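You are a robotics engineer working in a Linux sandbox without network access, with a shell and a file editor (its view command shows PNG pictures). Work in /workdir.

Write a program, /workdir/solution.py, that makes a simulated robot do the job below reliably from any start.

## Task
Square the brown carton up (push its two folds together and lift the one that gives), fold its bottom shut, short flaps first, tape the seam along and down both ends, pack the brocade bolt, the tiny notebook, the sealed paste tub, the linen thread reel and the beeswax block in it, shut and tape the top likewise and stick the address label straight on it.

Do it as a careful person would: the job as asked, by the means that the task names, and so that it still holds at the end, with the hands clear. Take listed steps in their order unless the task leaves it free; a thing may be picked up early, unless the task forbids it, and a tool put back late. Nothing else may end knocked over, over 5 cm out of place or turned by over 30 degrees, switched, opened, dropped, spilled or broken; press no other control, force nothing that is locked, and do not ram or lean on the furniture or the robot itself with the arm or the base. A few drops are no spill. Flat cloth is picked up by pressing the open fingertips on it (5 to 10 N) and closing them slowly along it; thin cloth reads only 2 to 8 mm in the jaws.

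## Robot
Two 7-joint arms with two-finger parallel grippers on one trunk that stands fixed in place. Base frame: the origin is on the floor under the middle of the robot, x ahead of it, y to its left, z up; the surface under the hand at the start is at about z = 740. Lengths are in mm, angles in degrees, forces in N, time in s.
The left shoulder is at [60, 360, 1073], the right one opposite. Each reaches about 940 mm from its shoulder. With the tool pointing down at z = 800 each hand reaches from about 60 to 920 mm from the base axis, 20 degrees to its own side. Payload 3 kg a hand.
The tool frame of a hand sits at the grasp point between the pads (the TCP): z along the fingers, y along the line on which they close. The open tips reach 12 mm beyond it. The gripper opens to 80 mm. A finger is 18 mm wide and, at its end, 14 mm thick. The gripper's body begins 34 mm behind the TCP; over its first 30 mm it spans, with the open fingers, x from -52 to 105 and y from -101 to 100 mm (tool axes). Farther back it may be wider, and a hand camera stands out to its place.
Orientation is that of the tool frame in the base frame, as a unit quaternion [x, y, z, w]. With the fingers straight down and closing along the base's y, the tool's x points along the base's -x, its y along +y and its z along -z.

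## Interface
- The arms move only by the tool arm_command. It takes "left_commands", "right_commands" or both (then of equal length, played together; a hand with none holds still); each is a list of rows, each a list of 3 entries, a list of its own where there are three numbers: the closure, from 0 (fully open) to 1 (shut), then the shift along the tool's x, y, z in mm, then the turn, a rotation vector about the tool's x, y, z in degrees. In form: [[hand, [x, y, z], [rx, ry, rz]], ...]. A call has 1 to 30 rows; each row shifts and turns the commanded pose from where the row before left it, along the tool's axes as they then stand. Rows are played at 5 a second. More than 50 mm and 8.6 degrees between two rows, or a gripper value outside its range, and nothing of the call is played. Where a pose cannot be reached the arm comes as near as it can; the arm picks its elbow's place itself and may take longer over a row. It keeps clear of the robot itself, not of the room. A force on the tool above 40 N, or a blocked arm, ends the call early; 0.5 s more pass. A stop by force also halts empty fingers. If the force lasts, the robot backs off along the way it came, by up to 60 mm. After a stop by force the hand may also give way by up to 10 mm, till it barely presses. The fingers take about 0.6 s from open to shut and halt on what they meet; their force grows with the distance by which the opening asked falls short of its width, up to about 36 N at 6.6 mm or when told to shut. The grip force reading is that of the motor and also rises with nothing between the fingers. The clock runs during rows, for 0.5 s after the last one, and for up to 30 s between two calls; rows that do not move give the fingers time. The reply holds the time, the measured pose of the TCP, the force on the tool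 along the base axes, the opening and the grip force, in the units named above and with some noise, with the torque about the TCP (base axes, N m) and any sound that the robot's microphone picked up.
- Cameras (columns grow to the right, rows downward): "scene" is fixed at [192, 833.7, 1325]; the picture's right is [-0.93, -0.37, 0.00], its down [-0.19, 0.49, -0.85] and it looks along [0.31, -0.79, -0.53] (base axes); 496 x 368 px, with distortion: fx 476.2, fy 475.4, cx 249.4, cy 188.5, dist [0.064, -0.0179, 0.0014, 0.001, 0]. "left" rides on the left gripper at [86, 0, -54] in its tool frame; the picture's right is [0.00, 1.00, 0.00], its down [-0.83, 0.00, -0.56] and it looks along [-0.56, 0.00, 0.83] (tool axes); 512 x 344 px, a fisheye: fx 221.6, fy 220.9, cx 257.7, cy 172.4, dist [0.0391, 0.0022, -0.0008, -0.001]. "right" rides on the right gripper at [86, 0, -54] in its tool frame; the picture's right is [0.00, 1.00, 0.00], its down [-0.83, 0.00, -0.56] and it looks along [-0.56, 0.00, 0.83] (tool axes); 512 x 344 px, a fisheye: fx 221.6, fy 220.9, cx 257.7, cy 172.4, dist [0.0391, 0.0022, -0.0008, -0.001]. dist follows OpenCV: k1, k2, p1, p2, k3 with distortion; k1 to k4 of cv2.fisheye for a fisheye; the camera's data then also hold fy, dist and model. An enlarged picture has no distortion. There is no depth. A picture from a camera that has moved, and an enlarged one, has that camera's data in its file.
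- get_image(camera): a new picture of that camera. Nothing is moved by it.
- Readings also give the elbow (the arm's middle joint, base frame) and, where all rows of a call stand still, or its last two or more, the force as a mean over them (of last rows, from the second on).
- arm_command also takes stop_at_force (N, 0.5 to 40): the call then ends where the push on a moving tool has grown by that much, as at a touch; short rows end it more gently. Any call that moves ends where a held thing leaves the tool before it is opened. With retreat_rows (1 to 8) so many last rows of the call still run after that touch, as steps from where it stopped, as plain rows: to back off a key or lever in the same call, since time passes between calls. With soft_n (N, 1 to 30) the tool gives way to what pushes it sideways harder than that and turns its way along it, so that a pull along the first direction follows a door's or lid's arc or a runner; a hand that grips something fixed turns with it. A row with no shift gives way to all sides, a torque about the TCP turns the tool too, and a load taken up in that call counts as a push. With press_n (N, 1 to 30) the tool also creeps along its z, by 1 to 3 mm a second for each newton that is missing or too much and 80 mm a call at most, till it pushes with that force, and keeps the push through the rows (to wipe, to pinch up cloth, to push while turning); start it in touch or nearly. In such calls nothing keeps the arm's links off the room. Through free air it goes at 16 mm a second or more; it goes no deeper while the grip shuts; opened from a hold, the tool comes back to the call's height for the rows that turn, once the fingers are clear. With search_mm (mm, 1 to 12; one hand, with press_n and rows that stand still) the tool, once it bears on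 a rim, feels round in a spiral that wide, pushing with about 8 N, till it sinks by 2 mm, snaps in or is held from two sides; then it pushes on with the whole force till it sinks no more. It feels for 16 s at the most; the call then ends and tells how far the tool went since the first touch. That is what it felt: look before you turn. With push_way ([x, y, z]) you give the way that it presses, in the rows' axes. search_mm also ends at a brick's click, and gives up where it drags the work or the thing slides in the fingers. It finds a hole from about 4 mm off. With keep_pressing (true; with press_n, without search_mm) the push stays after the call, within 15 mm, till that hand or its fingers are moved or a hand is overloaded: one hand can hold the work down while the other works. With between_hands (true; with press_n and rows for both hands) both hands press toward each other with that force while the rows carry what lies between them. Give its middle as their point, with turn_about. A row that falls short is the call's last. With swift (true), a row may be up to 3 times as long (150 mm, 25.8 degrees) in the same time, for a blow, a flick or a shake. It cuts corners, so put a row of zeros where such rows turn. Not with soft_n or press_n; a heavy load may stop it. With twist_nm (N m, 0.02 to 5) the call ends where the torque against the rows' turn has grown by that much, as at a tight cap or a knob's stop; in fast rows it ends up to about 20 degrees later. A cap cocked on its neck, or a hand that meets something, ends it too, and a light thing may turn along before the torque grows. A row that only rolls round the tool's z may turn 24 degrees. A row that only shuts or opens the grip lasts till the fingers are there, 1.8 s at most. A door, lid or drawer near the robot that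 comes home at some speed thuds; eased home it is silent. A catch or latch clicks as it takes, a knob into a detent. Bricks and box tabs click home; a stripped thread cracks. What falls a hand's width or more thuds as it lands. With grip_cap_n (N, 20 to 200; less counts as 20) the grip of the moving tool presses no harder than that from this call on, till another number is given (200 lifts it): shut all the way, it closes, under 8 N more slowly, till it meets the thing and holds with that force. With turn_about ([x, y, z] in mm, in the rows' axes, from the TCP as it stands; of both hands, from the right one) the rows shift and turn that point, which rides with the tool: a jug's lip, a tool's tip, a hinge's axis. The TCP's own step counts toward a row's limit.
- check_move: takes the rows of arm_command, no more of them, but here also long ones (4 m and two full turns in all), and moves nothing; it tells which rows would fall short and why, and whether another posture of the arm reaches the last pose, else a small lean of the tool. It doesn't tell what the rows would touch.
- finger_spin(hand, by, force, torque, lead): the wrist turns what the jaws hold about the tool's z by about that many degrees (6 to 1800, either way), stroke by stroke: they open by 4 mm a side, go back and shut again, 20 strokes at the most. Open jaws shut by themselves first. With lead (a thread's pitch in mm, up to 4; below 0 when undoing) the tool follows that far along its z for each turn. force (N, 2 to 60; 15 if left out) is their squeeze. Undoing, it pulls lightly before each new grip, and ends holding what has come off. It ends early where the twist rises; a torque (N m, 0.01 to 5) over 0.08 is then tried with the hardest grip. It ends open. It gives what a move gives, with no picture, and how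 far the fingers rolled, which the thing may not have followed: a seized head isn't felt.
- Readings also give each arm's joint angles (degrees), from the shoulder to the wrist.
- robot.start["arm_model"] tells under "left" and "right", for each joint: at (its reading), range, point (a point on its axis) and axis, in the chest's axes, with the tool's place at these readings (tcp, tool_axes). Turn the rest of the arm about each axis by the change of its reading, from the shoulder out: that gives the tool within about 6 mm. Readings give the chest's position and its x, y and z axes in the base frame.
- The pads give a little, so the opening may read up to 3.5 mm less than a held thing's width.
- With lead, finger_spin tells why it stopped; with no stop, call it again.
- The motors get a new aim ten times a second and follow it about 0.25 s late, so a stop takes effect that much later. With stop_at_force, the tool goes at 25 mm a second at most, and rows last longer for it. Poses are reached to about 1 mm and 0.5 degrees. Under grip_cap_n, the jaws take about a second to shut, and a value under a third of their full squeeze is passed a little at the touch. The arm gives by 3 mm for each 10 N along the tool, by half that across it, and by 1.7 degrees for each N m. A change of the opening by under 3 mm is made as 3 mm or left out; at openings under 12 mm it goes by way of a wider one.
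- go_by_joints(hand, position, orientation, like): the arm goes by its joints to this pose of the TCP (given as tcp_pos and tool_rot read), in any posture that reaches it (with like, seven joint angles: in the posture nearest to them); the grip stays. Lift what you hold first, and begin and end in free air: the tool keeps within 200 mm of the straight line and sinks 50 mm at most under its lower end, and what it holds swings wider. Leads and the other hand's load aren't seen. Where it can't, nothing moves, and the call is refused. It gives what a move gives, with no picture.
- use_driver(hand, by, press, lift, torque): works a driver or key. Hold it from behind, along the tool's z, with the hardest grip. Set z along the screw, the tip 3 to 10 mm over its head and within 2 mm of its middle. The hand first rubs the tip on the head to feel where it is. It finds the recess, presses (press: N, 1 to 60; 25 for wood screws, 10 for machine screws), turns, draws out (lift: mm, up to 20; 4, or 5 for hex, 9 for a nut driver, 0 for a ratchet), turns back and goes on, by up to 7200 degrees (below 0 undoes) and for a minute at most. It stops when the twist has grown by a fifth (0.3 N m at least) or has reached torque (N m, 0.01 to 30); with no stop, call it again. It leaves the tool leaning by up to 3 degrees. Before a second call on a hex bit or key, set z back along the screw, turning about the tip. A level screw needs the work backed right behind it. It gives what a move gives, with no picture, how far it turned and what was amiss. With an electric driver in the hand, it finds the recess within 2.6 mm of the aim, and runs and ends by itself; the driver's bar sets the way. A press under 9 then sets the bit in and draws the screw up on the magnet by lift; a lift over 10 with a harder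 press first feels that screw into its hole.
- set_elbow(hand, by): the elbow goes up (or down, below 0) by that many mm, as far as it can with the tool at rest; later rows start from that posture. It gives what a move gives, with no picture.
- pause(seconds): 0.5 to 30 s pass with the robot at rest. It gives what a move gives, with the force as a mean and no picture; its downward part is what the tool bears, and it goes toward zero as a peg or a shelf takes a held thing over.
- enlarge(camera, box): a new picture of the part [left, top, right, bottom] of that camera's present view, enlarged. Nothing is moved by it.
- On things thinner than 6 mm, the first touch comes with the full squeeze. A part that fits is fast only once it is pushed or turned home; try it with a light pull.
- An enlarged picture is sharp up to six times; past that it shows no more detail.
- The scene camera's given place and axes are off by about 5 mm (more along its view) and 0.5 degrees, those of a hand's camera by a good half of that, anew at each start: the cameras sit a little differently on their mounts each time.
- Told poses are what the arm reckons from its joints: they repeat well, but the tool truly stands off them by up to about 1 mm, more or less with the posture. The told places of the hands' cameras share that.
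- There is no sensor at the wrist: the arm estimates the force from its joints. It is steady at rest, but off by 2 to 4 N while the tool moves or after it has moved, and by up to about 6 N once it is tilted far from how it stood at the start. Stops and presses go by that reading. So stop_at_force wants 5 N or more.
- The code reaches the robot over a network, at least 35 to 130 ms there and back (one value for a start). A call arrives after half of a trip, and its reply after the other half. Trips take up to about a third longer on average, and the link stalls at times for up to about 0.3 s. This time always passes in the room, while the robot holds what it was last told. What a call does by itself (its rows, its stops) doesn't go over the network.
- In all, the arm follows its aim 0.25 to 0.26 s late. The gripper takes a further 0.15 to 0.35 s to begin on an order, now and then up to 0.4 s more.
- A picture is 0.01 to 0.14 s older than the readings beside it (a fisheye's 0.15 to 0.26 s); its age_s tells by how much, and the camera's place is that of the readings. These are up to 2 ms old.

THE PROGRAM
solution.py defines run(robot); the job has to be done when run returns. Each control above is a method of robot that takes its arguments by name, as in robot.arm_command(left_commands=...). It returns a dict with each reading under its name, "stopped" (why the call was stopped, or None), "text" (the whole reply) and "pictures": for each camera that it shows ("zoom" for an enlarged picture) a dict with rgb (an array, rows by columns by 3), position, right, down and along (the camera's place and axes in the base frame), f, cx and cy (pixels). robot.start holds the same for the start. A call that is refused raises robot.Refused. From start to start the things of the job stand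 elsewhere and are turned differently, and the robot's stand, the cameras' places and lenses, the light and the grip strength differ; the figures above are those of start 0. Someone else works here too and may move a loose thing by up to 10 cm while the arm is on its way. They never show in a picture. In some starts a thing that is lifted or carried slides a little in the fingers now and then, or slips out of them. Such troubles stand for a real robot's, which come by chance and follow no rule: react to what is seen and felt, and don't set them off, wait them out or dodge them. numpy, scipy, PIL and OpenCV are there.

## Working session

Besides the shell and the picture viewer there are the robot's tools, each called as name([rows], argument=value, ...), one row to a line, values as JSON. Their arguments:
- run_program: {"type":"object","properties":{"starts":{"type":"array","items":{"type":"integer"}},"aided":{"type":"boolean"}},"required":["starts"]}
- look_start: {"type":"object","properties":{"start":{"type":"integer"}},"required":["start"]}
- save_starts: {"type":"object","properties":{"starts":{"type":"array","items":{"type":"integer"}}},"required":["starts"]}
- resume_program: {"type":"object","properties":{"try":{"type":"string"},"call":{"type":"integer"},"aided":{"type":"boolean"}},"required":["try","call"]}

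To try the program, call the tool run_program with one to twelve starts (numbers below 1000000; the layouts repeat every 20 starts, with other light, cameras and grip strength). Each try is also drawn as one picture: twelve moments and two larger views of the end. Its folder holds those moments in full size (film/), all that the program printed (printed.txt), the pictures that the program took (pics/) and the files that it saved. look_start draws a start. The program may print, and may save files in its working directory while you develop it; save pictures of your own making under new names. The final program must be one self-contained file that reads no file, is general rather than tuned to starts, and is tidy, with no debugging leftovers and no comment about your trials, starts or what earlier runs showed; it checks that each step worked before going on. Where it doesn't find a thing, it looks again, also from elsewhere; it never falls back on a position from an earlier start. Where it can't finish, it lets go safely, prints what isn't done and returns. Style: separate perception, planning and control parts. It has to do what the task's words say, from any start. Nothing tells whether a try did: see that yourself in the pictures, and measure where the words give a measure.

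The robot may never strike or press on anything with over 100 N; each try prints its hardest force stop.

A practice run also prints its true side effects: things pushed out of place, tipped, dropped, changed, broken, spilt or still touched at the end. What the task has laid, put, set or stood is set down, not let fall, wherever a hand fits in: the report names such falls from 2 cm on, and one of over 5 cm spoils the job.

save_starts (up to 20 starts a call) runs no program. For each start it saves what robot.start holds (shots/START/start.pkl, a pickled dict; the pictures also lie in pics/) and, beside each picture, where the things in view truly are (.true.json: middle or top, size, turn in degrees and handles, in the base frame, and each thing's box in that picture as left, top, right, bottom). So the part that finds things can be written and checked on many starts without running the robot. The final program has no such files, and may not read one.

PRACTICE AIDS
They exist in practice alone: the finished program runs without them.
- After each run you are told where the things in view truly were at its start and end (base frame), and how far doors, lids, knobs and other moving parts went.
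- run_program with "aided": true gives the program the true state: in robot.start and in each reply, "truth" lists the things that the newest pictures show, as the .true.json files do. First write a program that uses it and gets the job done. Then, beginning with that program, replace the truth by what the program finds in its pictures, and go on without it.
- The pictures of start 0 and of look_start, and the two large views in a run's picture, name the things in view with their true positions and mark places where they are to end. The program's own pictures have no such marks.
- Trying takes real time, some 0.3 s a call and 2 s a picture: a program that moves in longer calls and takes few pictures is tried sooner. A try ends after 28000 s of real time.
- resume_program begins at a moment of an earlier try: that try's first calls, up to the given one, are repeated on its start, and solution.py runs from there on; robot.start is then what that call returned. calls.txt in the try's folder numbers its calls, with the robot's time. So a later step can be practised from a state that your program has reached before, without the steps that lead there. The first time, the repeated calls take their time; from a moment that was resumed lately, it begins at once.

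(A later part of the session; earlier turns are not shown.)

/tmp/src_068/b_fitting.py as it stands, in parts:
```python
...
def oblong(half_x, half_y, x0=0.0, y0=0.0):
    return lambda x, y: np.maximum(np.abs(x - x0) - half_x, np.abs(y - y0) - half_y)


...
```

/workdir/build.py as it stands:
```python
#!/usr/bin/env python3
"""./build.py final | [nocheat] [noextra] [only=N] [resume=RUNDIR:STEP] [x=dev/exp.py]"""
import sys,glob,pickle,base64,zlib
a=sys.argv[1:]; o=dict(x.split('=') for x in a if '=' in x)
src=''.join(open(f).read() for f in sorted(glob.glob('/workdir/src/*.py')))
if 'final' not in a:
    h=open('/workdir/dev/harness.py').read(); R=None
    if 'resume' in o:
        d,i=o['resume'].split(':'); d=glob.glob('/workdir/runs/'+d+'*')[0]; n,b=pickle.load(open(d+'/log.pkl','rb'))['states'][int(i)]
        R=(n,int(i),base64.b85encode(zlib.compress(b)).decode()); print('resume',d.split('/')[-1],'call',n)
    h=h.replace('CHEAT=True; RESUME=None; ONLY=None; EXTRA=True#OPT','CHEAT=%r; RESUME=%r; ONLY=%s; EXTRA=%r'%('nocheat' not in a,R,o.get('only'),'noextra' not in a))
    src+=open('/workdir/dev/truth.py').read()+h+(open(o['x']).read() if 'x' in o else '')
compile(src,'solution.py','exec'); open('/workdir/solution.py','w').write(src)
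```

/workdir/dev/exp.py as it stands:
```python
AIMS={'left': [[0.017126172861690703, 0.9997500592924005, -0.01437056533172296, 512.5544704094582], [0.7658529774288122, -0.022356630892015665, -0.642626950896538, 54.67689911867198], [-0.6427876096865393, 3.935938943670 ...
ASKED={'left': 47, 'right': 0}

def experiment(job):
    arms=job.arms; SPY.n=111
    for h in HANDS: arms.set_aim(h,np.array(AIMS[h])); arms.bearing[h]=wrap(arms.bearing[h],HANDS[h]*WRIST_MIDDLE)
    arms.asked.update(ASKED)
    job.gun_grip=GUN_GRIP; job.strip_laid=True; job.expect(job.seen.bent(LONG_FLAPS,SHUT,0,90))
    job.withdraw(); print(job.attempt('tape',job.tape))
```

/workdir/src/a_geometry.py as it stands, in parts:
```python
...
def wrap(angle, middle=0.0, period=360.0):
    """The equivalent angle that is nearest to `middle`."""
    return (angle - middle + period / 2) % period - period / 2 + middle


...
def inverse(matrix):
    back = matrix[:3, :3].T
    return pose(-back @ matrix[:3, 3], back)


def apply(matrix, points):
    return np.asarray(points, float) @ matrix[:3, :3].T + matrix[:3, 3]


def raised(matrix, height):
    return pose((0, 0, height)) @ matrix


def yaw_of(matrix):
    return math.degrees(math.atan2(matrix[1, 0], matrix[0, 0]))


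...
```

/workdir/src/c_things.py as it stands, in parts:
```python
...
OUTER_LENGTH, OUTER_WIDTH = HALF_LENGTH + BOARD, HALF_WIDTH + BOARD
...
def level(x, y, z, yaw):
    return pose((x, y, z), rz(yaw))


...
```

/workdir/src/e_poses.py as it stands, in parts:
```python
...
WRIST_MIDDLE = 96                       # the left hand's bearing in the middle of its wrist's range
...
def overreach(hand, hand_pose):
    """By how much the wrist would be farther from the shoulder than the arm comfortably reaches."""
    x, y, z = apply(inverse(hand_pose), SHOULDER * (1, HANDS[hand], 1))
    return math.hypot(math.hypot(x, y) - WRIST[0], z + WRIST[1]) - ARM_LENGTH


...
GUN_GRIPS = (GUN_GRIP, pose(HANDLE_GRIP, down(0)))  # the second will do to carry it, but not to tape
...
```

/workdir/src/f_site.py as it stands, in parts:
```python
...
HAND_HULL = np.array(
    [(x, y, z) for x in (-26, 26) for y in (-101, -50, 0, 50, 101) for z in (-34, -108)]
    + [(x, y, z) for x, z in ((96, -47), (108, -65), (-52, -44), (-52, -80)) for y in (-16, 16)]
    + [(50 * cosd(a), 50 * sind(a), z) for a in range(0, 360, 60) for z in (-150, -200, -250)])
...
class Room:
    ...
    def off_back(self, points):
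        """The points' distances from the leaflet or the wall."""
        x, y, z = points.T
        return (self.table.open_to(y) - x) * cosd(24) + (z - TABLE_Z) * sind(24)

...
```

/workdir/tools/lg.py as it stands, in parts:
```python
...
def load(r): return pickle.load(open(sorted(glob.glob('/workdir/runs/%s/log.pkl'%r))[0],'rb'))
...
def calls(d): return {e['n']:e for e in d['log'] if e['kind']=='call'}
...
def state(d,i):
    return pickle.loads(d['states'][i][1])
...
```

```bash
cd /workdir; cat src/f_site.py; cat tools/lg.py
```

```text
# =============================================================================
# Planning: where the carton is to stand, and how to take each good
# =============================================================================

HAND_HULL = np.array(
    [(x, y, z) for x in (-26, 26) for y in (-101, -50, 0, 50, 101) for z in (-34, -108)]
    + [(x, y, z) for x, z in ((96, -47), (108, -65), (-52, -44), (-52, -80)) for y in (-16, 16)]
    + [(50 * cosd(a), 50 * sind(a), z) for a in range(0, 360, 60) for z in (-150, -200, -250)])
GUN_HULL = np.array([(x, y, z) for z in (-29, 29) for x, y in (
    (-153, -29), (-153, -7), (-19, 9), (-3, 47), (35, 63), (73, 47), (89, 9), (153, -50))])


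@dataclass
class Room:
    """What stands around the carton."""
    table: Table
    goods_board: np.ndarray
    gun: np.ndarray

    def off_back(self, points):
        """The points' distances from the leaflet or the wall."""
        x, y, z = points.T
        return (self.table.open_to(y) - x) * cosd(24) + (z - TABLE_Z) * sind(24)

    def clearance(self, points):
        """The least distance of the points from the leaflet, the boards, their loads and the robot's column."""
        x, y, z = points[:, 0], points[:, 1], points[:, 2] - TABLE_Z
        least = np.minimum(self.off_back(points), np.hypot(x, y) - 55)
        half_x, half_y = GOODS_BOARD_HALF
        for frame, solids in ((self.goods_board, ((oblong(half_x, half_y), 6), (oblong(half_x - 18, half_y - 18), 44))),
                              (self.gun, ((GUN_BOARD, 6), (oblong(65, 11, -88, -18), 50),
                                          (oblong(35, 26, 120, -36), 64), (disc(54, 35, 9), 64),
                                          (FEEDER, 82)))):
            local = apply(inverse(frame), points)
            for outline, top in solids:
                beside, above = outline(local[:, 0], local[:, 1]), z - top
                inside = np.minimum(np.maximum(beside, above), 0)
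                least = np.minimum(least, np.hypot(np.maximum(beside, 0), np.maximum(above, 0)) + inside)
        return float(least.min())


FOOTPRINT = np.array([(OUTER_LENGTH * a, OUTER_WIDTH * b, 0) for a in np.linspace(-1, 1, 9)
                      for b in np.linspace(-1, 1, 5) if abs(a) == 1 or abs(b) == 1])


FLAT_OUTLINE = np.array([(75 + 185 * a, 126 * b, -20) for a in np.linspace(-1, 1, 15) for b in np.linspace(-1, 1, 11)
                         if abs(a) == 1 or abs(b) == 1])
SQUARED = drawn_aside(pose(), PARTED, 90)


def squaring_points():
    """Groups of points, in the flat carton's frame, that the fingers and hands pass to square it and take it up."""
    flat = pose()
    fingers = np.array([(x, y, -20) for x in (-140, -120, 270, 290) for y in (-14, 0, 14)])
    left = [off_rising_wall(drawn_aside(flat, PARTED, angle), angle) for angle in (0, 50, 60, 72, 85)]
    right = [on_lifting_fold(flat, 2, -8), over_lifting_fold(flat, PARTED, -8, 0)]
    for side, hands in ((1, left), (-1, right)):
        hands += [STAND_UP.hand(side, STAND_UP.carton(SQUARED, 0), push) for push in (0, -28)]
    return fingers, *(np.vstack([apply(hand, HAND_HULL) for hand in hands]) for hands in (left, right))


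def choose_flat(room, flat):
    """Where to slide the flat carton for the hands to have room at its folds; None if it has that where it lies."""
    groups = squaring_points()
    innermost = STAND_UP.hand(1, STAND_UP.carton(SQUARED, 0), -50, 100)

    def cramp(place):
        gaps = [room.clearance(apply(place, points)) for points in groups]
        gaps.append(apply(place, groups[0])[:, 0].min() - room.table.front - 55)
        gaps.append((overreach("left", place @ innermost) + FOLDED_ARM) / 2)
        return sum((max(0, 12 - gap) / 2) ** 2 for gap in gaps)

    def rubbing(place):
        gaps = [room.clearance(apply(blend(flat, place, share), FLAT_OUTLINE)) for share in (0.3, 0.6, 1)]
        return sum((max(0, least - gap) / 2) ** 2 for gap, least in zip(gaps, (0, 2, 5)))

    if cramp(flat) < 16:
        return None
    shifts = range(-105, 106, 15)
    trials = [(math.hypot(x, y) / 15 + abs(turn) / 4 + abs(yaw_of(flat) + turn + 90) / 10,
               pose((x, y, 0)) @ flat @ pose((75, 0, 0), rz(turn)) @ pose((-75, 0, 0)))
              for x in shifts for y in shifts for turn in range(-24, 25, 8)]
    best, least = None, cramp(flat) - 8
    for effort, place in sorted(trials, key=lambda trial: trial[0]):
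        cost = effort + cramp(place) if effort < least else least
        if cost < least and cost + rubbing(place) < least:
            best, least = place, cost + rubbing(place)
    return best


def gun_points(gun):
    return np.vstack([apply(gun, GUN_HULL), apply(gun @ GUN_GRIP, HAND_HULL)])


def choose_gun_grip(room, gun, site):
    """How to take the gun where it has fallen beside the carton; None if the hand cannot get at it."""
    def fits(grip):
        points = apply(gun @ grip, HAND_HULL)
        x, y, _ = apply(inverse(site), points).T
        return (oblong(OUTER_LENGTH, OUTER_WIDTH)(x, y).min() > 4 and overreach("right", raised(gun @ grip, 45)) < 10
                and room.off_back(points).min() > 4 and abs(strain(grip)) < 160)

    def strain(grip):
        return wrap(yaw_of(gun @ grip) + WRIST_MIDDLE)

    return min(filter(fits, GUN_GRIPS), key=lambda grip: abs(strain(grip)), default=None)


def choose_far_pitch(room, site, middle, grip_force):
    """The gun's lean at the far end. A weak grip presses the roller on better at a steep one, if there is room."""
    def fits(pitch):
        guns = [taping(site, middle, *step, pitch) for step in BEHIND_CARTON]
        return all(overreach("right", gun @ GUN_GRIP) < 0 and room.clearance(gun_points(gun)) > 15 for gun in guns)

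    steepest = np.interp(grip_force, (25, 33), (41, FAR_PITCH))
    return next(filter(fits, np.arange(steepest, FAR_PITCH, -4)), FAR_PITCH)


def swept_points():
    """Groups of points, in the site's frame, that the carton, the hands and the gun will pass."""
    site = pose()
    rolls = [roll.hand(side, roll.carton(crosswise(site), share), push, rise)
             for roll in (TIP_OVER, SET_UPRIGHT) for side in (1, -1) for share in (0, 1)
             for push, rise in ((4, 0), (-28, 0), (-50, 20))]
    guns = [taping(site, UPRIGHT, x, -TAIL, pitch)
            for x, pitch in ((135, FAR_PITCH), (-130, NEAR_PITCH), (-140, CUT_PITCHES[-1]))]
    label = on_label(LABEL_ON_LID, 5, 18)
    return (FOOTPRINT, np.vstack([apply(hand, HAND_HULL) for hand in rolls]), apply(label, HAND_HULL),
            np.vstack([gun_points(gun) for gun in guns]))


OPEN_CARTON = oblong(OUTER_LENGTH, OUTER_WIDTH + FLAP)


def off_open_carton(site, hand):
    """How far the left hand and wrist stay from the upright carton with its long flaps spread."""
    points = apply(inverse(site) @ hand, HAND_HULL)
    x, y, _ = points[points[:, 2] < UPRIGHT + LONG_HINGE + 40].T
    beyond = np.abs(apply(inverse(site), left_wrist_axis(hand))) - (OUTER_LENGTH, HALF_WIDTH, UPRIGHT + RIM + FLAP)
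    wrist = np.linalg.norm(np.maximum(beyond, (-np.inf, 0, 0)), axis=1).min() - WRIST_RADIUS
    return min(OPEN_CARTON(x, y).min(), 25 + 3 * wrist)


def choose_grip(stow, goods, site, near=None):
    """The grip that keeps clear of the carton and the other goods, suits the wrist and turns least.

    With a hand pose `near`, it is one that is turned like that.
    """
    def off_others(points):
        return min((good.outline(*apply(inverse(frame), points).T[:2]).min()
                    for good, frame in goods.items() if good is not stow.good), default=np.inf)

    def cost(grip):
        bearing = wrap(yaw_of(grip.hand), 100)
        return (max(0, 25 - off_open_carton(site, grip.hand)) * 10 + max(0, 5 - off_others(grip.fingers())) * 50
                + max(0, abs(bearing - 100) - 135) * 20 + max(0, overreach("left", raised(grip.hand, 40))) * 20
                + gap(grip.release, stow.release)[1] * 10 + (grip.width - grip.opening) * 10
                + abs(bearing - wrap(yaw_of(site @ grip.release), 100))
                + (0 if near is None else max(0, gap(grip.hand, near)[1] - 5) * 100))

    return min(stow.grips(goods[stow.good]), key=cost)


def choose_site(room, goods):
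    """The site where both arms reach all they must and there is the most room."""
    groups = swept_points()

    def cost(site, with_goods=False):
        x, y = site[:2, 3]
        gaps = [room.clearance(apply(site, points)) for points in groups]
        if with_goods:
            gaps += [off_open_carton(site, choose_grip(stow, goods, site).hand)
                     for stow in STOWAGES if stow.good in goods]
        return (((x - 510) / 25) ** 2 + ((y - 80) / 25) ** 2 + (max(0, room.table.front + 135 - x) / 8) ** 2
                + sum((max(0, 20 - gap) / 3) ** 2 for gap in gaps))

    nearest = max(440, room.table.front + 100)
    sites = [level(x, y, TABLE_Z, np.interp(x, (440, 480, 525, 580), (4, 0, 0, -10)))
             for x in np.arange(nearest, max(601, nearest + 1), 8)
             for y in np.arange(np.interp(x, (440, 490, 540, 600), (45, 0, -30, 40)), 171, 8)]
    best, least = None, np.inf
    for site in sorted(sites, key=cost):
        if cost(site) >= least:
            break
        whole = cost(site, with_goods=True)
        if whole < least:
            best, least = site, whole
    return best


def choose_stand(room, site):
    """Where the carton is first stood, crosswise, before it is turned onto its site."""
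    def cost(stand):
        shift = norm(stand[:2, 3] - site[:2, 3])
        return shift / 10 + max(0, 20 - room.clearance(apply(stand, FOOTPRINT)))

    return min((level(site[0, 3], site[1, 3] + dy, TABLE_Z, -90) for dy in range(-100, 101, 10)), key=cost)


"""log tools: exec(open('tools/lg.py').read()) or python3 tools/lg.py RUN FIRST LAST"""
import sys,pickle,glob,time
exec(''.join(open(f).read() for f in sorted(glob.glob('/workdir/src/*.py'))))
exec(open('/workdir/dev/truth.py').read())
_v=open('/workdir/tools/vis.py').read(); exec(_v[_v.index('def draw'):_v.index('def surveys')])
def load(r): return pickle.load(open(sorted(glob.glob('/workdir/runs/%s/log.pkl'%r))[0],'rb'))
def runs(pat): return [f.split('/')[-2] for f in sorted(glob.glob('/workdir/runs/%s/log.pkl'%pat))]
def calls(d): return {e['n']:e for e in d['log'] if e['kind']=='call'}
def picture(d,n):
    p=dict(list(calls(d)[n]['pics'].values())[0]); p['rgb']=cv2.imdecode(np.frombuffer(p['rgb'],np.uint8),1); return p
def views_of(d,e): return [View(dict(picture(d,n),opening=reading(d,n)[h+'_opening']),t,g) for n,h,t,g in e['views']]
def hiding_of(e): return [(s,f) for f in e['hands'] for s in HAND_SHAPES]
def P(r,h): return pose(r[h+'_tcp_pos'],Rotation.from_quat(r[h+'_tool_rot']).as_matrix())
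def I(v): return ' '.join('%d'%round(x) for x in v)
def show(d,a,b,hands=HANDS,joints=True,torque=False):
    for e in d['log']:
        if not a<=e['n']<=b: continue
        if e['kind']=='say': print('   ',e['text'])
        if e['kind']=='call' and e['name'] not in('get_image','enlarge'):
            r=e['r']; o='#%d t%.0f'%(e['n'],r['clock'])
            for h in hands:
                if h+'_commands' not in e['rows'] and e['name']=='arm_command': continue
                o+=' |%s %s'%(h[0].upper(),I(r[h+'_tcp_pos']))
                if h in e.get('aim',{}): o+=' e(%s;%.0f)'%(I(P(r,h)[:3,3]-e['aim'][h][:3,3]),gap(P(r,h),e['aim'][h])[1])
                o+=' F(%s) o%.1f'%(I(r[h+'_force']),r[h+'_opening'])
                if torque: o+=' M(%.2f %.2f %.2f)'%tuple(r[h+'_torque'])
                if joints: o+=' q[%s]'%I(r[h+'_joint angles'])
            print(o,' / '.join(e['heard'])[:110])
def pics(d,ns,cols=3,s=1):
    sheet([cv2.resize(picture(d,n)['rgb'],None,fx=s,fy=s,interpolation=cv2.INTER_AREA if s<1 else cv2.INTER_CUBIC) for n in ns],cols,tags=ns)
if __name__=='__main__' and len(sys.argv)>3 and sys.argv[0].endswith('lg.py'):
    f=''.join(sys.argv[4:]); show(load(sys.argv[1]),int(sys.argv[2]),int(sys.argv[3]),[h for h in HANDS if h[0] in f] or HANDS,'q' in f,'m' in f)
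def ang(d,*ns):
    c=calls(d)
    for n in ns:
        T={t['name']:t for t in c[n]['truth']}
        print('  @%d'%n,' '.join('%s=%.0f'%(''.join(w[0] for w in k.split()[2:4]),t['now']) for k,t in sorted(T.items()) if 'now' in t),[(I(t['centre']),t['yaw'],t['tilt']) for k,t in T.items() if k=='brown carton'])
def things(d,n,keys,F=np.eye(4)):
    print('  @%d'%n,' | '.join('%s %s y%d t%d'%(t['name'].split()[-1],I(apply(inverse(F),t['centre'])),t['yaw'],t['tilt']) for t in calls(d)[n]['truth'] if any(k in t['name'] for k in keys) and 'yaw' in t and 'centre' in t))
def looks(d): return [e for e in d['log'] if e['kind']=='carton']
def state(d,i):
    return pickle.loads(d['states'][i][1])
def reading(d,n):
    c=calls(d)
    while 'right_tcp_pos' not in c[n]['r']: n-=1
    return c[n]['r']
def mkexp(run,step,n,body,extra=''):
    """dev/exp.py for resuming RUN at call n with the job state of STEP; aims as logged"""
    import subprocess
    d=load(run); c=calls(d); aims={}
    for k in sorted(c):
        if k<=n: aims.update(c[k].get('aim',{}))
    r=reading(d,n)
    src='AIMS=%r\nASKED=%r\n'%({h:a.tolist() for h,a in aims.items()},{h:(0 if r[h+'_opening']<2 or r[h+'_grasp_force']>12 else round(r[h+'_opening'])) for h in HANDS})+extra+'''
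def experiment(job):
    arms=job.arms; SPY.n=%d
    for h in HANDS: arms.set_aim(h,np.array(AIMS[h])); arms.bearing[h]=wrap(arms.bearing[h],HANDS[h]*WRIST_MIDDLE)
    arms.asked.update(ASKED)
'''%n+''.join('    '+l+'\n' for l in body.strip('\n').split('\n'))
    open('/workdir/dev/exp.py','w').write(src)
    print(subprocess.run(['/workdir/build.py','nocheat','resume=%s:%d'%(run,step),'x=/workdir/dev/exp.py'],capture_output=True,text=True),'-> use call',n)
```

View /workdir/runs/072_start204/film.png

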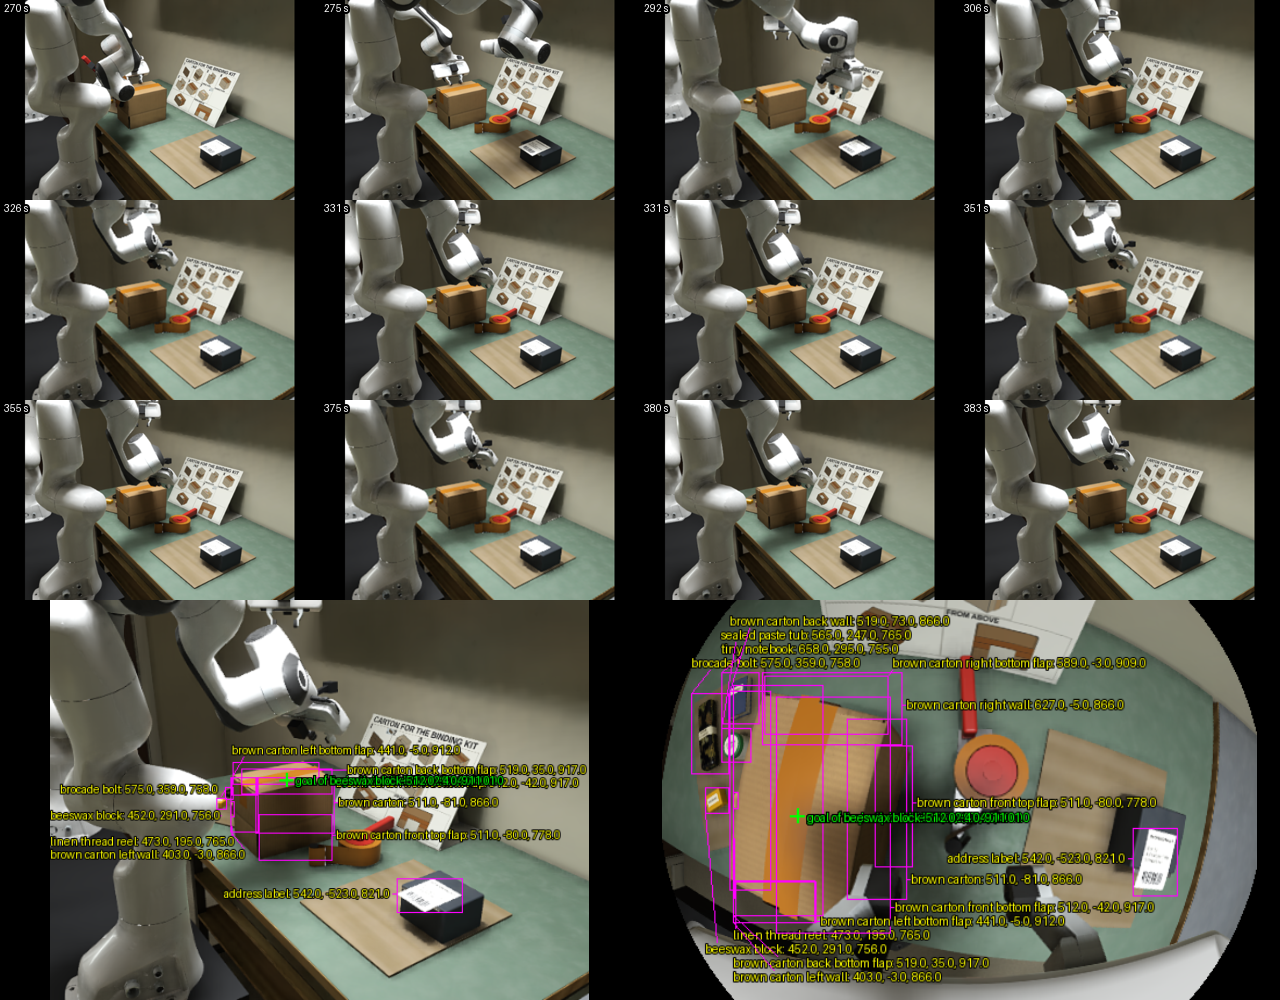

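```bash
cd /workdir; cat src/e_poses.py
```

```text
# =============================================================================
# Planning: the hand poses of each step
#
# A "site" is a frame on the table under the carton's middle, with x along the
# seam (away from the robot). `side` is +1 for the left hand, -1 for the right.
# =============================================================================

HANDS = {"left": 1, "right": -1}
TIP = (0, 0, 12)                        # the fingers' end in the tool frame
FRONT_TIP = (9, 0, 12)                  # its edge on the camera's side
CAMERA = vec(86, 0, -54)
CAMERA_TILT = 34.1
SHOULDER, ARM_LENGTH = vec(60, 360, 1073), 700
FOLDED_ARM = 530                        # by how much the elbow can shorten that
WRIST = (88, 207)                       # off the tool's axis, and behind the TCP
WRIST_RADIUS = 52
WRIST_MIDDLE = 96                       # the left hand's bearing in the middle of its wrist's range


def down(bearing):
    """Fingers straight down, the camera standing out toward this bearing."""
    return rz(bearing) @ np.diag([1.0, -1.0, -1.0])


def overreach(hand, hand_pose):
    """By how much the wrist would be farther from the shoulder than the arm comfortably reaches."""
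    x, y, z = apply(inverse(hand_pose), SHOULDER * (1, HANDS[hand], 1))
    return math.hypot(math.hypot(x, y) - WRIST[0], z + WRIST[1]) - ARM_LENGTH


def left_wrist_axis(hand_pose):
    """Points on the axis of the left wrist's cross joint, which stands out to one side of the forearm."""
    inward = unit(apply(inverse(hand_pose), SHOULDER) * (1, 1, 0))
    centre = WRIST[0] * inward - (0, 0, WRIST[1])
    return apply(hand_pose, centre + np.outer((0, 45, 90), np.cross(inward, (0, 0, 1))))


def within_reach(hand, hand_pose):
    """The pose, drawn in toward the shoulder as far as need be."""
    inward = unit((SHOULDER * (1, HANDS[hand], 1) - hand_pose[:3, 3]) * (1, 1, 0))
    trials = (pose(inward * distance) @ hand_pose for distance in range(0, 400, 5))
    return next((trial for trial in trials if overreach(hand, trial) <= 0), hand_pose)


def both(hand_pose, *steps):
    """Ways for the two hands from hand_pose(side, *step)."""
    return {hand: [hand_pose(side, *step) for step in steps] for hand, side in HANDS.items()}


def looking(target, distance, direction, bearing, above=12):
    """The pose whose camera sees the target along `direction`, `above` degrees over the picture's middle."""
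    rotation = axes(direction, x=(cosd(bearing), sind(bearing), 0)) @ ry(CAMERA_TILT - above)
    return pose(target - unit(direction) * distance - rotation @ CAMERA, rotation)


def survey_pose(side, x=400):
    return pose((x, side * 215, 1190), ry(6) @ down(180))


def trimming_poses(side, target):
    """Views from three sides, which tell a camera's own offsets from the carton's place."""
    return [looking(target, 310, (forward, -side * inward, -1), side * bearing)
            for forward, inward, bearing in ((0.45, 0.2, 169), (0.15, 0.2, 90), (-0.1, 0.1, 17))]


def viewing_goods(board, distance=340):
    return looking(board[:3, 3], distance, (0.3, 0, -1), 180, 12)


def watching(side, target, bearing=55, height=430):
    """A view of the carton for the left hand from this bearing, for the right from the opposite one."""
    bearing += 0 if side > 0 else 180
    eye = vec(target[0] + 275 * cosd(bearing), target[1] + 275 * sind(bearing), TABLE_Z + height)
    return looking(target, norm(target - eye), target - eye, bearing)


# Squaring up. `flat` lies under the front wall's middle, with x toward the fold that lifts.

PARTED = 13                             # the angle at which the walls come to rest once they have been parted


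def lifting_fold(angle):
    return vec(HALF_LENGTH + 2 * HALF_WIDTH * cosd(angle) + BOARD * sind(angle), 0,
               BOARD + 2 * HALF_WIDTH * sind(angle) - BOARD * cosd(angle))


def on_flat_carton(side, flat, height):
    """The shut fingers on top of the flat carton, to slide it."""
    x, top = (-30, 9.5) if side > 0 else (160, 12.5)
    return put(flat, (x, 0, top + height), down(90 + 90 * side), TIP)


def on_low_fold(flat, push, height=1.5):
    """The shut left fingers against the fold that stays down, backing the carton."""
    return put(flat, (-HALF_LENGTH + push, 0, height + 3), down(180), (-9, 0, 9))


def drawn_aside(flat, start, angle):
    """Where the carton is pushed while its walls rise from `start`. That makes room for the left hand to lean."""
    return flat @ pose((2 * HALF_WIDTH * max(0, cosd(start) - cosd(min(angle, 55))), 0, 0))


def off_rising_wall(flat, angle, push=0):
    """The left hand at the low fold, leaning away from the rising end wall and at last giving way to it."""
    lean, corner = np.interp(angle, (38, 60, 72, 100), (0, 22, 22, 0)), vec(43, 0, 54.5)
    give = (ry(-max(lean, 1.25 * (angle - 54))) - ry(-lean)) @ corner
    return put(flat, give + (push - HALF_LENGTH, 0, 3.2 + 23 * sind(lean)), ry(-lean) @ down(180), (-9, 0, 12))


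def on_lifting_fold(flat, angle, push, height=2.5):
    """The shut right fingers against the fold that lifts, pushing toward the other one."""
    fold = lifting_fold(angle)
    point = fold - push * unit(fold + vec(HALF_LENGTH, 0, 0)) + vec(0, 0, height)
    return put(flat, point, ry(-3) @ down(0), (-9, 0, 9))


def over_lifting_fold(flat, angle, push, height):
    """The open right hand with one finger behind the lifted fold and the other on the upper wall."""
    point = (lifting_fold(angle)[0] - push, 0, 2 * BOARD + 2 * HALF_WIDTH * sind(angle) + height)
    return put(flat, point, ry(12) @ down(-90), (0, -40, -5))


# Rolling the carton a quarter turn between the two hands. The frames have x toward the robot's right.

@dataclass(frozen=True)
class Roll:
    half: float         # from the carton's middle to the walls that are squeezed
    heights: tuple      # of its middle, before and after
    lift: float
    grip: tuple         # y and z of the fingers from its middle, before the roll
    twist: float        # of the hands about the squeeze, before the roll

    def carton(self, place, share, lift=0.0):
        height = self.heights[0] + (self.heights[1] - self.heights[0]) * share + lift
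        return place @ pose((0, 0, height), rx(-90 * share))

    def way(self, start, end):
        """The carton's place, share of the turn and lift, from where it is taken up to where it is set down."""
        steps = ((0, 0), (0, self.lift / 2), (0.3, self.lift), (0.7, 0.9 * self.lift), (1, 20), (1, 0))
        return [(blend(start, end, share), share, lift) for share, lift in steps]

    def hand(self, side, carton, push, rise=0.0):
        rotation = rx(self.twist) @ ry(-75 * side) @ down(0 if side > 0 else 180)
        return raised(put(carton, (-side * (self.half - push), *self.grip), rotation, FRONT_TIP), rise)

    def beside(self, side, frame):
        """A hand half way between pointing down and squeezing, well clear of the carton."""
        hand = put(frame, (-side * (self.half + 120), 0, 310), ry(-45 * side) @ down(-90))
        return within_reach("left" if side > 0 else "right", hand)


STAND_UP = Roll(OUTER_LENGTH, (OUTER_WIDTH, BOTTOM_UP - 1), 75, (-20, 47), 35)
TIP_OVER = Roll(OUTER_WIDTH, (BOTTOM_UP + 0.5, ON_END), 65, (-45, 20), 40)
SET_UPRIGHT = Roll(OUTER_WIDTH, (ON_END, UPRIGHT + 2), 60, (-28, 45), 80)


def crosswise(site):
    return site @ turned(rz(-90))


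def on_standing_flap(site, height):
    """The right hand on the long flap at -y of the carton that stands bottom up."""
    return put(site, (0, -HALF_WIDTH - BOARD / 2, BOTTOM_UP + RIM + 58 + height), down(0))


# Folding. Heights count from the walls' upper edge, or from the shut flaps' face.

def at_short_flap(side, site, middle, x, height):
    """The open left hand at the far end, the right at the near end; the inner finger does the work."""
    return put(site, (side * x, side * 12, middle + RIM + height), down(90 * side), TIP)


def at_long_flap_edge(side, site, middle, angle, push):
    """The fingers' backs against the free edge of a long flap that stands `angle` outward."""
    point = (0, side * (HALF_WIDTH + 76 * sind(angle) - push), middle + RIM + 1.5 + 76 * cosd(angle))
    return put(site, point, rx(-20 * side) @ down(90 * side), (-9, 0, 0))


def on_long_flap(side, site, middle, x, angle, push, rotation, tips):
    """The hand with the nearest of its `tips` on the outer face of a long flap that stands `angle` inward."""
    flap = pose((x, side * (HALF_WIDTH + BOARD / 2), middle + LID - BOARD / 2), rx(side * angle))
    rotation, centre = flap[:3, :3].T @ rotation, np.mean(tips, 0)
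    proud = max(-side * (rotation @ (tip - centre))[1] for tip in tips)
    return put(site @ flap, (0, side * (BOARD / 2 + proud - push), 53), rotation, centre)


def creasing(side, site, middle, angle, push=0):
    rotation = rx(-side * np.interp(angle, (0, 60), (20, 40))) @ down(90 * side)
    return on_long_flap(side, site, middle, 0, angle, push, rotation, [vec(x, 0, 12) for x in (-9, 9)])


def spreading(side, site, angle, radius=56, rise=0):
    """The shut fingers on the inner face of a top flap that stands `angle` outward."""
    point = (0, side * (HALF_WIDTH + radius * sind(angle)), UPRIGHT + LONG_HINGE - 0.5 + radius * cosd(angle) + rise)
    lean = np.interp(angle, (60, 160), (12, 26))
    return put(site, point, rx(-lean * side) @ down(90 * side), (np.interp(angle, (90, 110), (9, -9)), 0, 12))


ASTRIDE_OPENING = 47


def astride(site, middle, angle, push=0):
    """The left hand across the seam at the near end, its left finger on the left flap."""
    return on_long_flap(1, site, middle, -75, angle, push, down(180), [vec(0, ASTRIDE_OPENING / 2, 12)])


def on_right_flap(site, middle, angle, push=0):
    """The shut right fingers at the far end, leaning away from the left hand."""
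    tips = [vec(x, y, 12) for x in (-9, 9) for y in (-13.5, 13.5)]
    return on_long_flap(-1, site, middle, 86, angle, push, ry(15) @ rx(38) @ down(0), tips)


def beside_seam(site, middle, height):
    """The left hand on the left flap, leaning out of the gun's way."""
    return put(site, (0, 58, middle + LID + height), rx(-40) @ down(90), FRONT_TIP)


# Taping.

GUN_GRIP = pose(HANDLE_GRIP, down(180))         # the right hand in the gun's frame
GUN_GRIPS = (GUN_GRIP, pose(HANDLE_GRIP, down(0)))  # the second will do to carry it, but not to tape
ROLLER, GUN_NOSE = vec(141, -50.5, 0), vec(148, -50, -29)
AT_WALL = OUTER_LENGTH + 10                     # the roller's middle, pressing lightly on an end wall
FAR_PITCH, NEAR_PITCH, CUT_PITCHES = 25, -62, (-50, -45, -41, -37)
TAIL = 56                                       # how far the tape is to reach down each end
BEHIND_CARTON = ((155, 25), (134, -TAIL - 12))  # the roller's way to the tape's beginning


def taping(site, middle, x, height, pitch, yaw=0, y=0):
    """The gun's frame, its roller's middle at x and `height`, its handle leaning `pitch` toward +x."""
    rotation = np.column_stack([(-sind(pitch), 0, -cosd(pitch)), (cosd(pitch), 0, -sind(pitch)), (0, -1, 0)])
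    return put(site, (x, y, middle + LID + height), rz(yaw) @ rotation, ROLLER)


def off_feeder(gun, board):
    """Where the gun is to lie for the hand to get down around its handle without meeting the label feeder."""
    x, y, _ = apply(inverse(board) @ gun @ GUN_GRIP, list(product((-33, 33), np.linspace(-101, 101, 9), [0]))).T
    return pose(board[:3, 1] * next(shift for shift in count() if FEEDER(x, y + shift).min() >= 5)) @ gun


def raising_gun(gun, grip):
    """The right hand tips the gun up on its nose before lifting it: held level, it would swing in the jaws."""
    tipped = [gun @ pose(GUN_NOSE - (2.5 * angle, 0, 0), ry(angle)) @ pose(-GUN_NOSE) for angle in (5, 15, 28, 40)]
    hands = [within_reach("right", frame @ grip) for frame in tipped]
    return hands + [within_reach("right", raised(hands[-1], 130))]


def swinging_gun(start, end, grip):
    """The right hand carries the tipped gun high from over one place to over another, the way its wrist can turn."""
    first, last = (vec(*gun[:3, 3], wrap(yaw_of(gun @ grip), -WRIST_MIDDLE) - yaw_of(grip)) for gun in (start, end))
    return [within_reach("right", raised(raising_gun(level(*values), grip)[-1], 130))
            for values in np.linspace(first, last, 9)]


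def viewing_gun(gun):
    return looking(apply(gun, (-25, -45, 10)), 300, (0.25, 0, -1), yaw_of(gun) + 180, 14)


# The label: taken by the corner that stands off its feeder, and laid on the right flap.

LABEL_ON_GUN = pose((-10, -153.7, LABEL_Z - GUN_Z))
LABEL_ON_LID = pose((0, -HALF_WIDTH / 2, UPRIGHT + LID))


def on_label(label, slope, height=0, back=0, roll=0):
    """The right hand at the label's corner, pointing along its y and `slope` downward."""
    rotation = ry(-roll) @ axes((0, cosd(slope), -sind(slope)), y=(0, 0, 1))
    return put(label, LABEL_PINCH + (0, 0, height), rotation, (0, 0, 6 + back))


def held_corner(label, slope, height, roll):
    """The frame of the label's corner in the fingers, when the hand is on_label like this."""
    return label @ pose(LABEL_PINCH + (0, 0, height), ry(-roll) @ rx(-slope))


def allowing_for(place, x, y, yaw):
    """Where to aim a label that has shifted and turned about its corner, for it to land on this place."""
    return place @ inverse(pose(LABEL_PINCH + (x, y, 0), rz(yaw)) @ pose(-LABEL_PINCH))


def viewing_label(label):
    return looking(apply(label, (0, 0, 40)), 230, label[:3, :3] @ (0, -0.1, -1), yaw_of(label) + 90, 14)


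def pressing_label(label, x, y, height):
    return put(label, (x, y, height), rx(-12) @ down(90), FRONT_TIP)


# Packing. The hand fits into the carton only lengthwise; crosswise it stays above the rim.

@dataclass(frozen=True)
class Grip:
    hand: np.ndarray        # the left hand on the good
    width: float            # of the good between the fingers
    opening: float          # of the fingers on their way down
    release: np.ndarray     # the hand in the site's frame, when the good is in its place

    def fingers(self):
        """Points on the outer faces of the open fingers."""
        return apply(self.hand, [(x, side * (self.opening / 2 + 14), 0) for x in (-9, 0, 9) for side in (-1, 1)])


@dataclass(frozen=True)
class Stowage:
    good: Good
    release: np.ndarray     # as a Grip's, for the first of the tilts
    depth: float            # of the fingertips below the good's top
    turns: tuple            # the turns of the grip about the good that will do
    offset: float = 0.0     # of the grip from the good's middle
    tilts: tuple = (0,)

    def grips(self, frame):
        """The ways to take the good that lies at `frame`, with each finger passing it widely or closely."""
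        height = self.good.size[2] / 2 + TIP[2] - self.depth
        for turn, tilt, gap_left, gap_right in product(self.turns, self.tilts, (13, 3.5), (13, 3.5)):
            width, less = self.good.size[0 if turn % 180 == 90 else 1], self.tilts[0] - tilt
            hand = pose((self.offset, (gap_left - gap_right) / 2, height), ry(tilt) @ down(180))
            yield Grip(frame @ turned(rz(turn)) @ hand, width, width + gap_left + gap_right,
                       raised(self.release @ turned(ry(-less)), less / 2.5))

    def lying_as(self, good):
        """This stowage for the same thing, however it lies."""
        if good is self.good:
            return self
        depth = good.size[2] / 2 + 7
        release = raised(self.release, (good.size[2] - depth) - (self.good.size[2] - self.depth))
        return replace(self, good=good, release=release, depth=depth, turns=ALL_ROUND if good.round else FOUR_WAYS)

    @property
    def highest(self):
        """The hand's height at which the good only just stays under the flaps."""
        return TABLE_Z + UPRIGHT + SHORT_HINGE - BOARD - self.depth + TIP[2]


FLOOR = 6.5
OVER_RIM = UPRIGHT + LONG_HINGE - 0.5 - 34      # TCP height at which the hand's body meets the rim
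SPREAD_FLAP = pose((0, HALF_WIDTH + FLAP / 2, UPRIGHT + LONG_HINGE + 1))
ALL_ROUND, FOUR_WAYS = tuple(range(0, 360, 30)), (0, 90, 180, 270)
LEFT_PILE, RIGHT_PILE = 44, -22                 # y of the two piles of goods in the carton
STOWAGES = (Stowage(BOLT, pose((48, -17, OVER_RIM + 3), down(180)), 16, (0, 180), offset=58, tilts=(19, 10, 0)),
            Stowage(NOTEBOOK, pose((0, RIGHT_PILE, FLOOR + 56), down(90)), 14.5, (0, 180), offset=-4),
            Stowage(TUB, pose((0, LEFT_PILE, FLOOR + 37), rx(15) @ down(90)), 19, ALL_ROUND, tilts=(15,)),
            Stowage(REEL, pose((0, LEFT_PILE, FLOOR + 70), down(90)), 19, ALL_ROUND),
            Stowage(WAX, pose((0, RIGHT_PILE, FLOOR + 59), down(90)), 16, FOUR_WAYS))


def over_other_pile(release):
    """Where to set a good down, as deep as the hand gets, if its own pile is too high."""
    return pose((0, RIGHT_PILE if release[1, 3] > 0 else LEFT_PILE, FLOOR + 56), release[:3, :3])
```

```bash
cd /workdir; cat > /tmp/t.py <<'E'
exec(open('tools/lg.py').read())
d=load('072_start204'); d0=load('065_start204')
st=state(d0,5)['job']
def full(v):
    if isinstance(v,tuple) and v and isinstance(v[0],str) and v[0]=='@': return globals()[v[1]](**{k:full(x) for k,x in v[2].items()})
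    return v
room=full(st['room'])
for n,e in calls(d).items():
    for t in e.get('truth',[]):
        if t['name']=='red tape gun': T=t
print(T)
gun=level(*T['centre'],T['yaw'])
site=level(515,-4,740,-1)
print(room.gun, vars(room.table))
for grip in GUN_GRIPS:
    points = apply(gun @ grip, HAND_HULL)
    x, y, _ = apply(inverse(site), points).T
    print(oblong(OUTER_LENGTH, OUTER_WIDTH)(x, y).min(), overreach("right", raised(gun @ grip, 45)), room.off_back(points).min(), wrap(yaw_of(gun @ grip) + WRIST_MIDDLE), (gun@grip)[:3,3])
E
python3 /tmp/t.py
```

```text
{'name': 'red tape gun', 'centre': [648.0, -190.0, 769.0], 'size': [307.0, 125.0, 58.0], 'yaw': -164.0, 'tilt': 0, 'foot_top_z': [740.0, 798.0], 'handles': [[733.0, -147.0, 769.0]]}
[[   1.    -0.     0.   551.9]
 [   0.     1.     0.  -368.9]
 [   0.     0.     1.   775. ]
 [   0.     0.     0.     1. ]] {'front': 301.0, 'across': array([-480., -477., -474., -471., -468., -465., -462., -459., -456., -453., -450., -447., -444., -441., -438., -435., -432., -429., -426., -423., -420., -417., -414., -411., -408., -405., -402.,
       -399., -396., -393., -390., -387., -384., -381., -378., -375., -372., -369., -366., -363., -360., -357., -354., -351., -348., -345., -342., -339., -336., -333., -330., -327., -324., -321.,
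       -318., -315., -312., -309., -306., -303., -300., -297., -294., -291., -288., -285., -282., -279., -276., -273., -270., -267., -264., -261., -258., -255., -252., -249., -246., -243., -240.,
       -237., -234., -231., -228., -225., -222., -219., -216., -213., -210., -207., -204., -201., -198., -195., -192., -189., -186., -183., -180., -177., -174., -171., -168., -165., -162., -159.,
       -156., -153., -150., -147., -144., -141., -138., -135., -132., -129., -126., -123., -120., -117., -114., -111., -108., -105., -102.,  -99.,  -96.,  -93.,  -90.,  -87.,  -84.,  -81.,  -78.,
        -75.,  -72.,  -69.,  -66.,  -63.,  -60.,  -57.,  -54.,  -51.,  -48.,  -45.,  -42.,  -39.,  -36.,  -33.,  -30.,  -27.,  -24.,  -21.,  -18.,  -15.,  -12.,   -9.,   -6.,   -3.,    0.,    3.,
          6.,    9.,   12.,   15.,   18.,   21.,   24.,   27.,   30.,   33.,   36.,   39.,   42.,   45.,   48.,   51.,   54.,   57.,   60.,   63.,   66.,   69.,   72.,   75.,   78.,   81.,   84.,
         87.,   90.,   93.,   96.,   99.,  102.,  105.,  108.,  111.,  114.,  117.,  120.,  123.,  126.,  129.,  132.,  135.,  138.,  141.,  144.,  147.,  150.,  153.,  156.,  159.,  162.,  165.,
        168.,  171.,  174.,  177.,  180.,  183.,  186.,  189.,  192.,  195.,  198.,  201.,  204.,  207.,  210.,  213.,  216.,  219.,  222.,  225.,  228.,  231.,  234.,  237.,  240.,  243.,  246.,
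        249.,  252.,  255.,  258.,  261.,  264.,  267.,  270.,  273.,  276.,  279.,  282.,  285.,  288.,  291.,  294.,  297.,  300.,  303.,  306.,  309.,  312.,  315.,  318.,  321.,  324.,  327.,
        330.,  333.,  336.,  339.,  342.,  345.,  348.,  351.,  354.,  357.,  360.,  363.,  366.,  369.,  372.,  375.,  378.,  381.,  384.,  387.,  390.,  393.,  396.,  399.,  402.,  405.,  408.,
        411.,  414.,  417.,  420.,  423.,  426.,  429.,  432.,  435.,  438.,  441.,  444.,  447.,  450.,  453.,  456.,  459.,  462.,  465.,  468.,  471.,  474.,  477.]), 'back': array([985., 985., 985., 985., 985., 985., 985., 985., 985., 985., 985., 985., 985., 985., 985., 985., 985., 985., 985., 985., 985., 985., 985., 985., 985., 985., 985., 985., 985., 985., 985., 985.,
       985., 985., 985., 985., 985., 985., 985., 985., 985., 985., 985., 985., 985., 985., 985., 985., 985., 985., 985., 985., 985., 985., 985., 985., 985., 985., 982., 763., 763., 763., 763., 763.,
       763., 763., 763., 763., 763., 763., 763., 763., 763., 763., 763., 763., 763., 763., 763., 763., 763., 763., 763., 763., 763., 763., 763., 763., 763., 763., 760., 760., 760., 760., 760., 760.,
       760., 760., 760., 760., 760., 760., 760., 760., 760., 760., 760., 760., 760., 760., 760., 760., 760., 760., 760., 760., 760., 760., 760., 760., 760., 760., 760., 760., 760., 760., 760., 763.,
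       763., 763., 763., 763., 763., 763., 763., 763., 763., 763., 763., 763., 763., 763., 763., 763., 763., 763., 763., 763., 763., 763., 763., 763., 763., 763., 763., 763., 760., 760., 760., 760.,
       760., 760., 760., 760., 760., 760., 760., 760., 760., 760., 760., 760., 760., 760., 760., 760., 760., 760., 760., 760., 763., 763., 763., 763., 763., 763., 763., 763., 763., 979., 982., 982.,
       982., 982., 982., 982., 982., 982., 982., 982., 982., 982., 982., 982., 982., 982., 982., 982., 982., 982., 982., 982., 982., 982., 982., 982., 982., 982., 982., 982., 982., 982., 982., 982.,
       982., 982., 982., 982., 982., 982., 982., 982., 982., 982., 982., 982., 982., 982., 982., 982., 982., 982., 982., 982., 982., 982., 982., 982., 982., 982., 982., 982., 982., 985., 985., 985.,
       985., 985., 985., 985., 985., 985., 985., 985., 985., 985., 985., 985., 985., 985., 985., 985., 985., 985., 982., 982., 982., 982., 982., 982., 982., 982., 982., 982., 982., 982., 982., 982.,
       982., 982., 982., 982., 982., 982., 982., 982., 982., 982., 982., 982., 982., 982., 982., 982., 982., 982., 982., 982., 982., 982., 982., 982., 982., 982., 982., 982., 982., 982., 982., 982.])}
-5.828513273092767 -141.2047303194023 18.1120743835846 112.0 [ 673.8 -163.9  769. ]
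-5.828513273092767 -141.2047303194022 58.74735521108815 -68.0 [ 673.8 -163.9  769. ]
```

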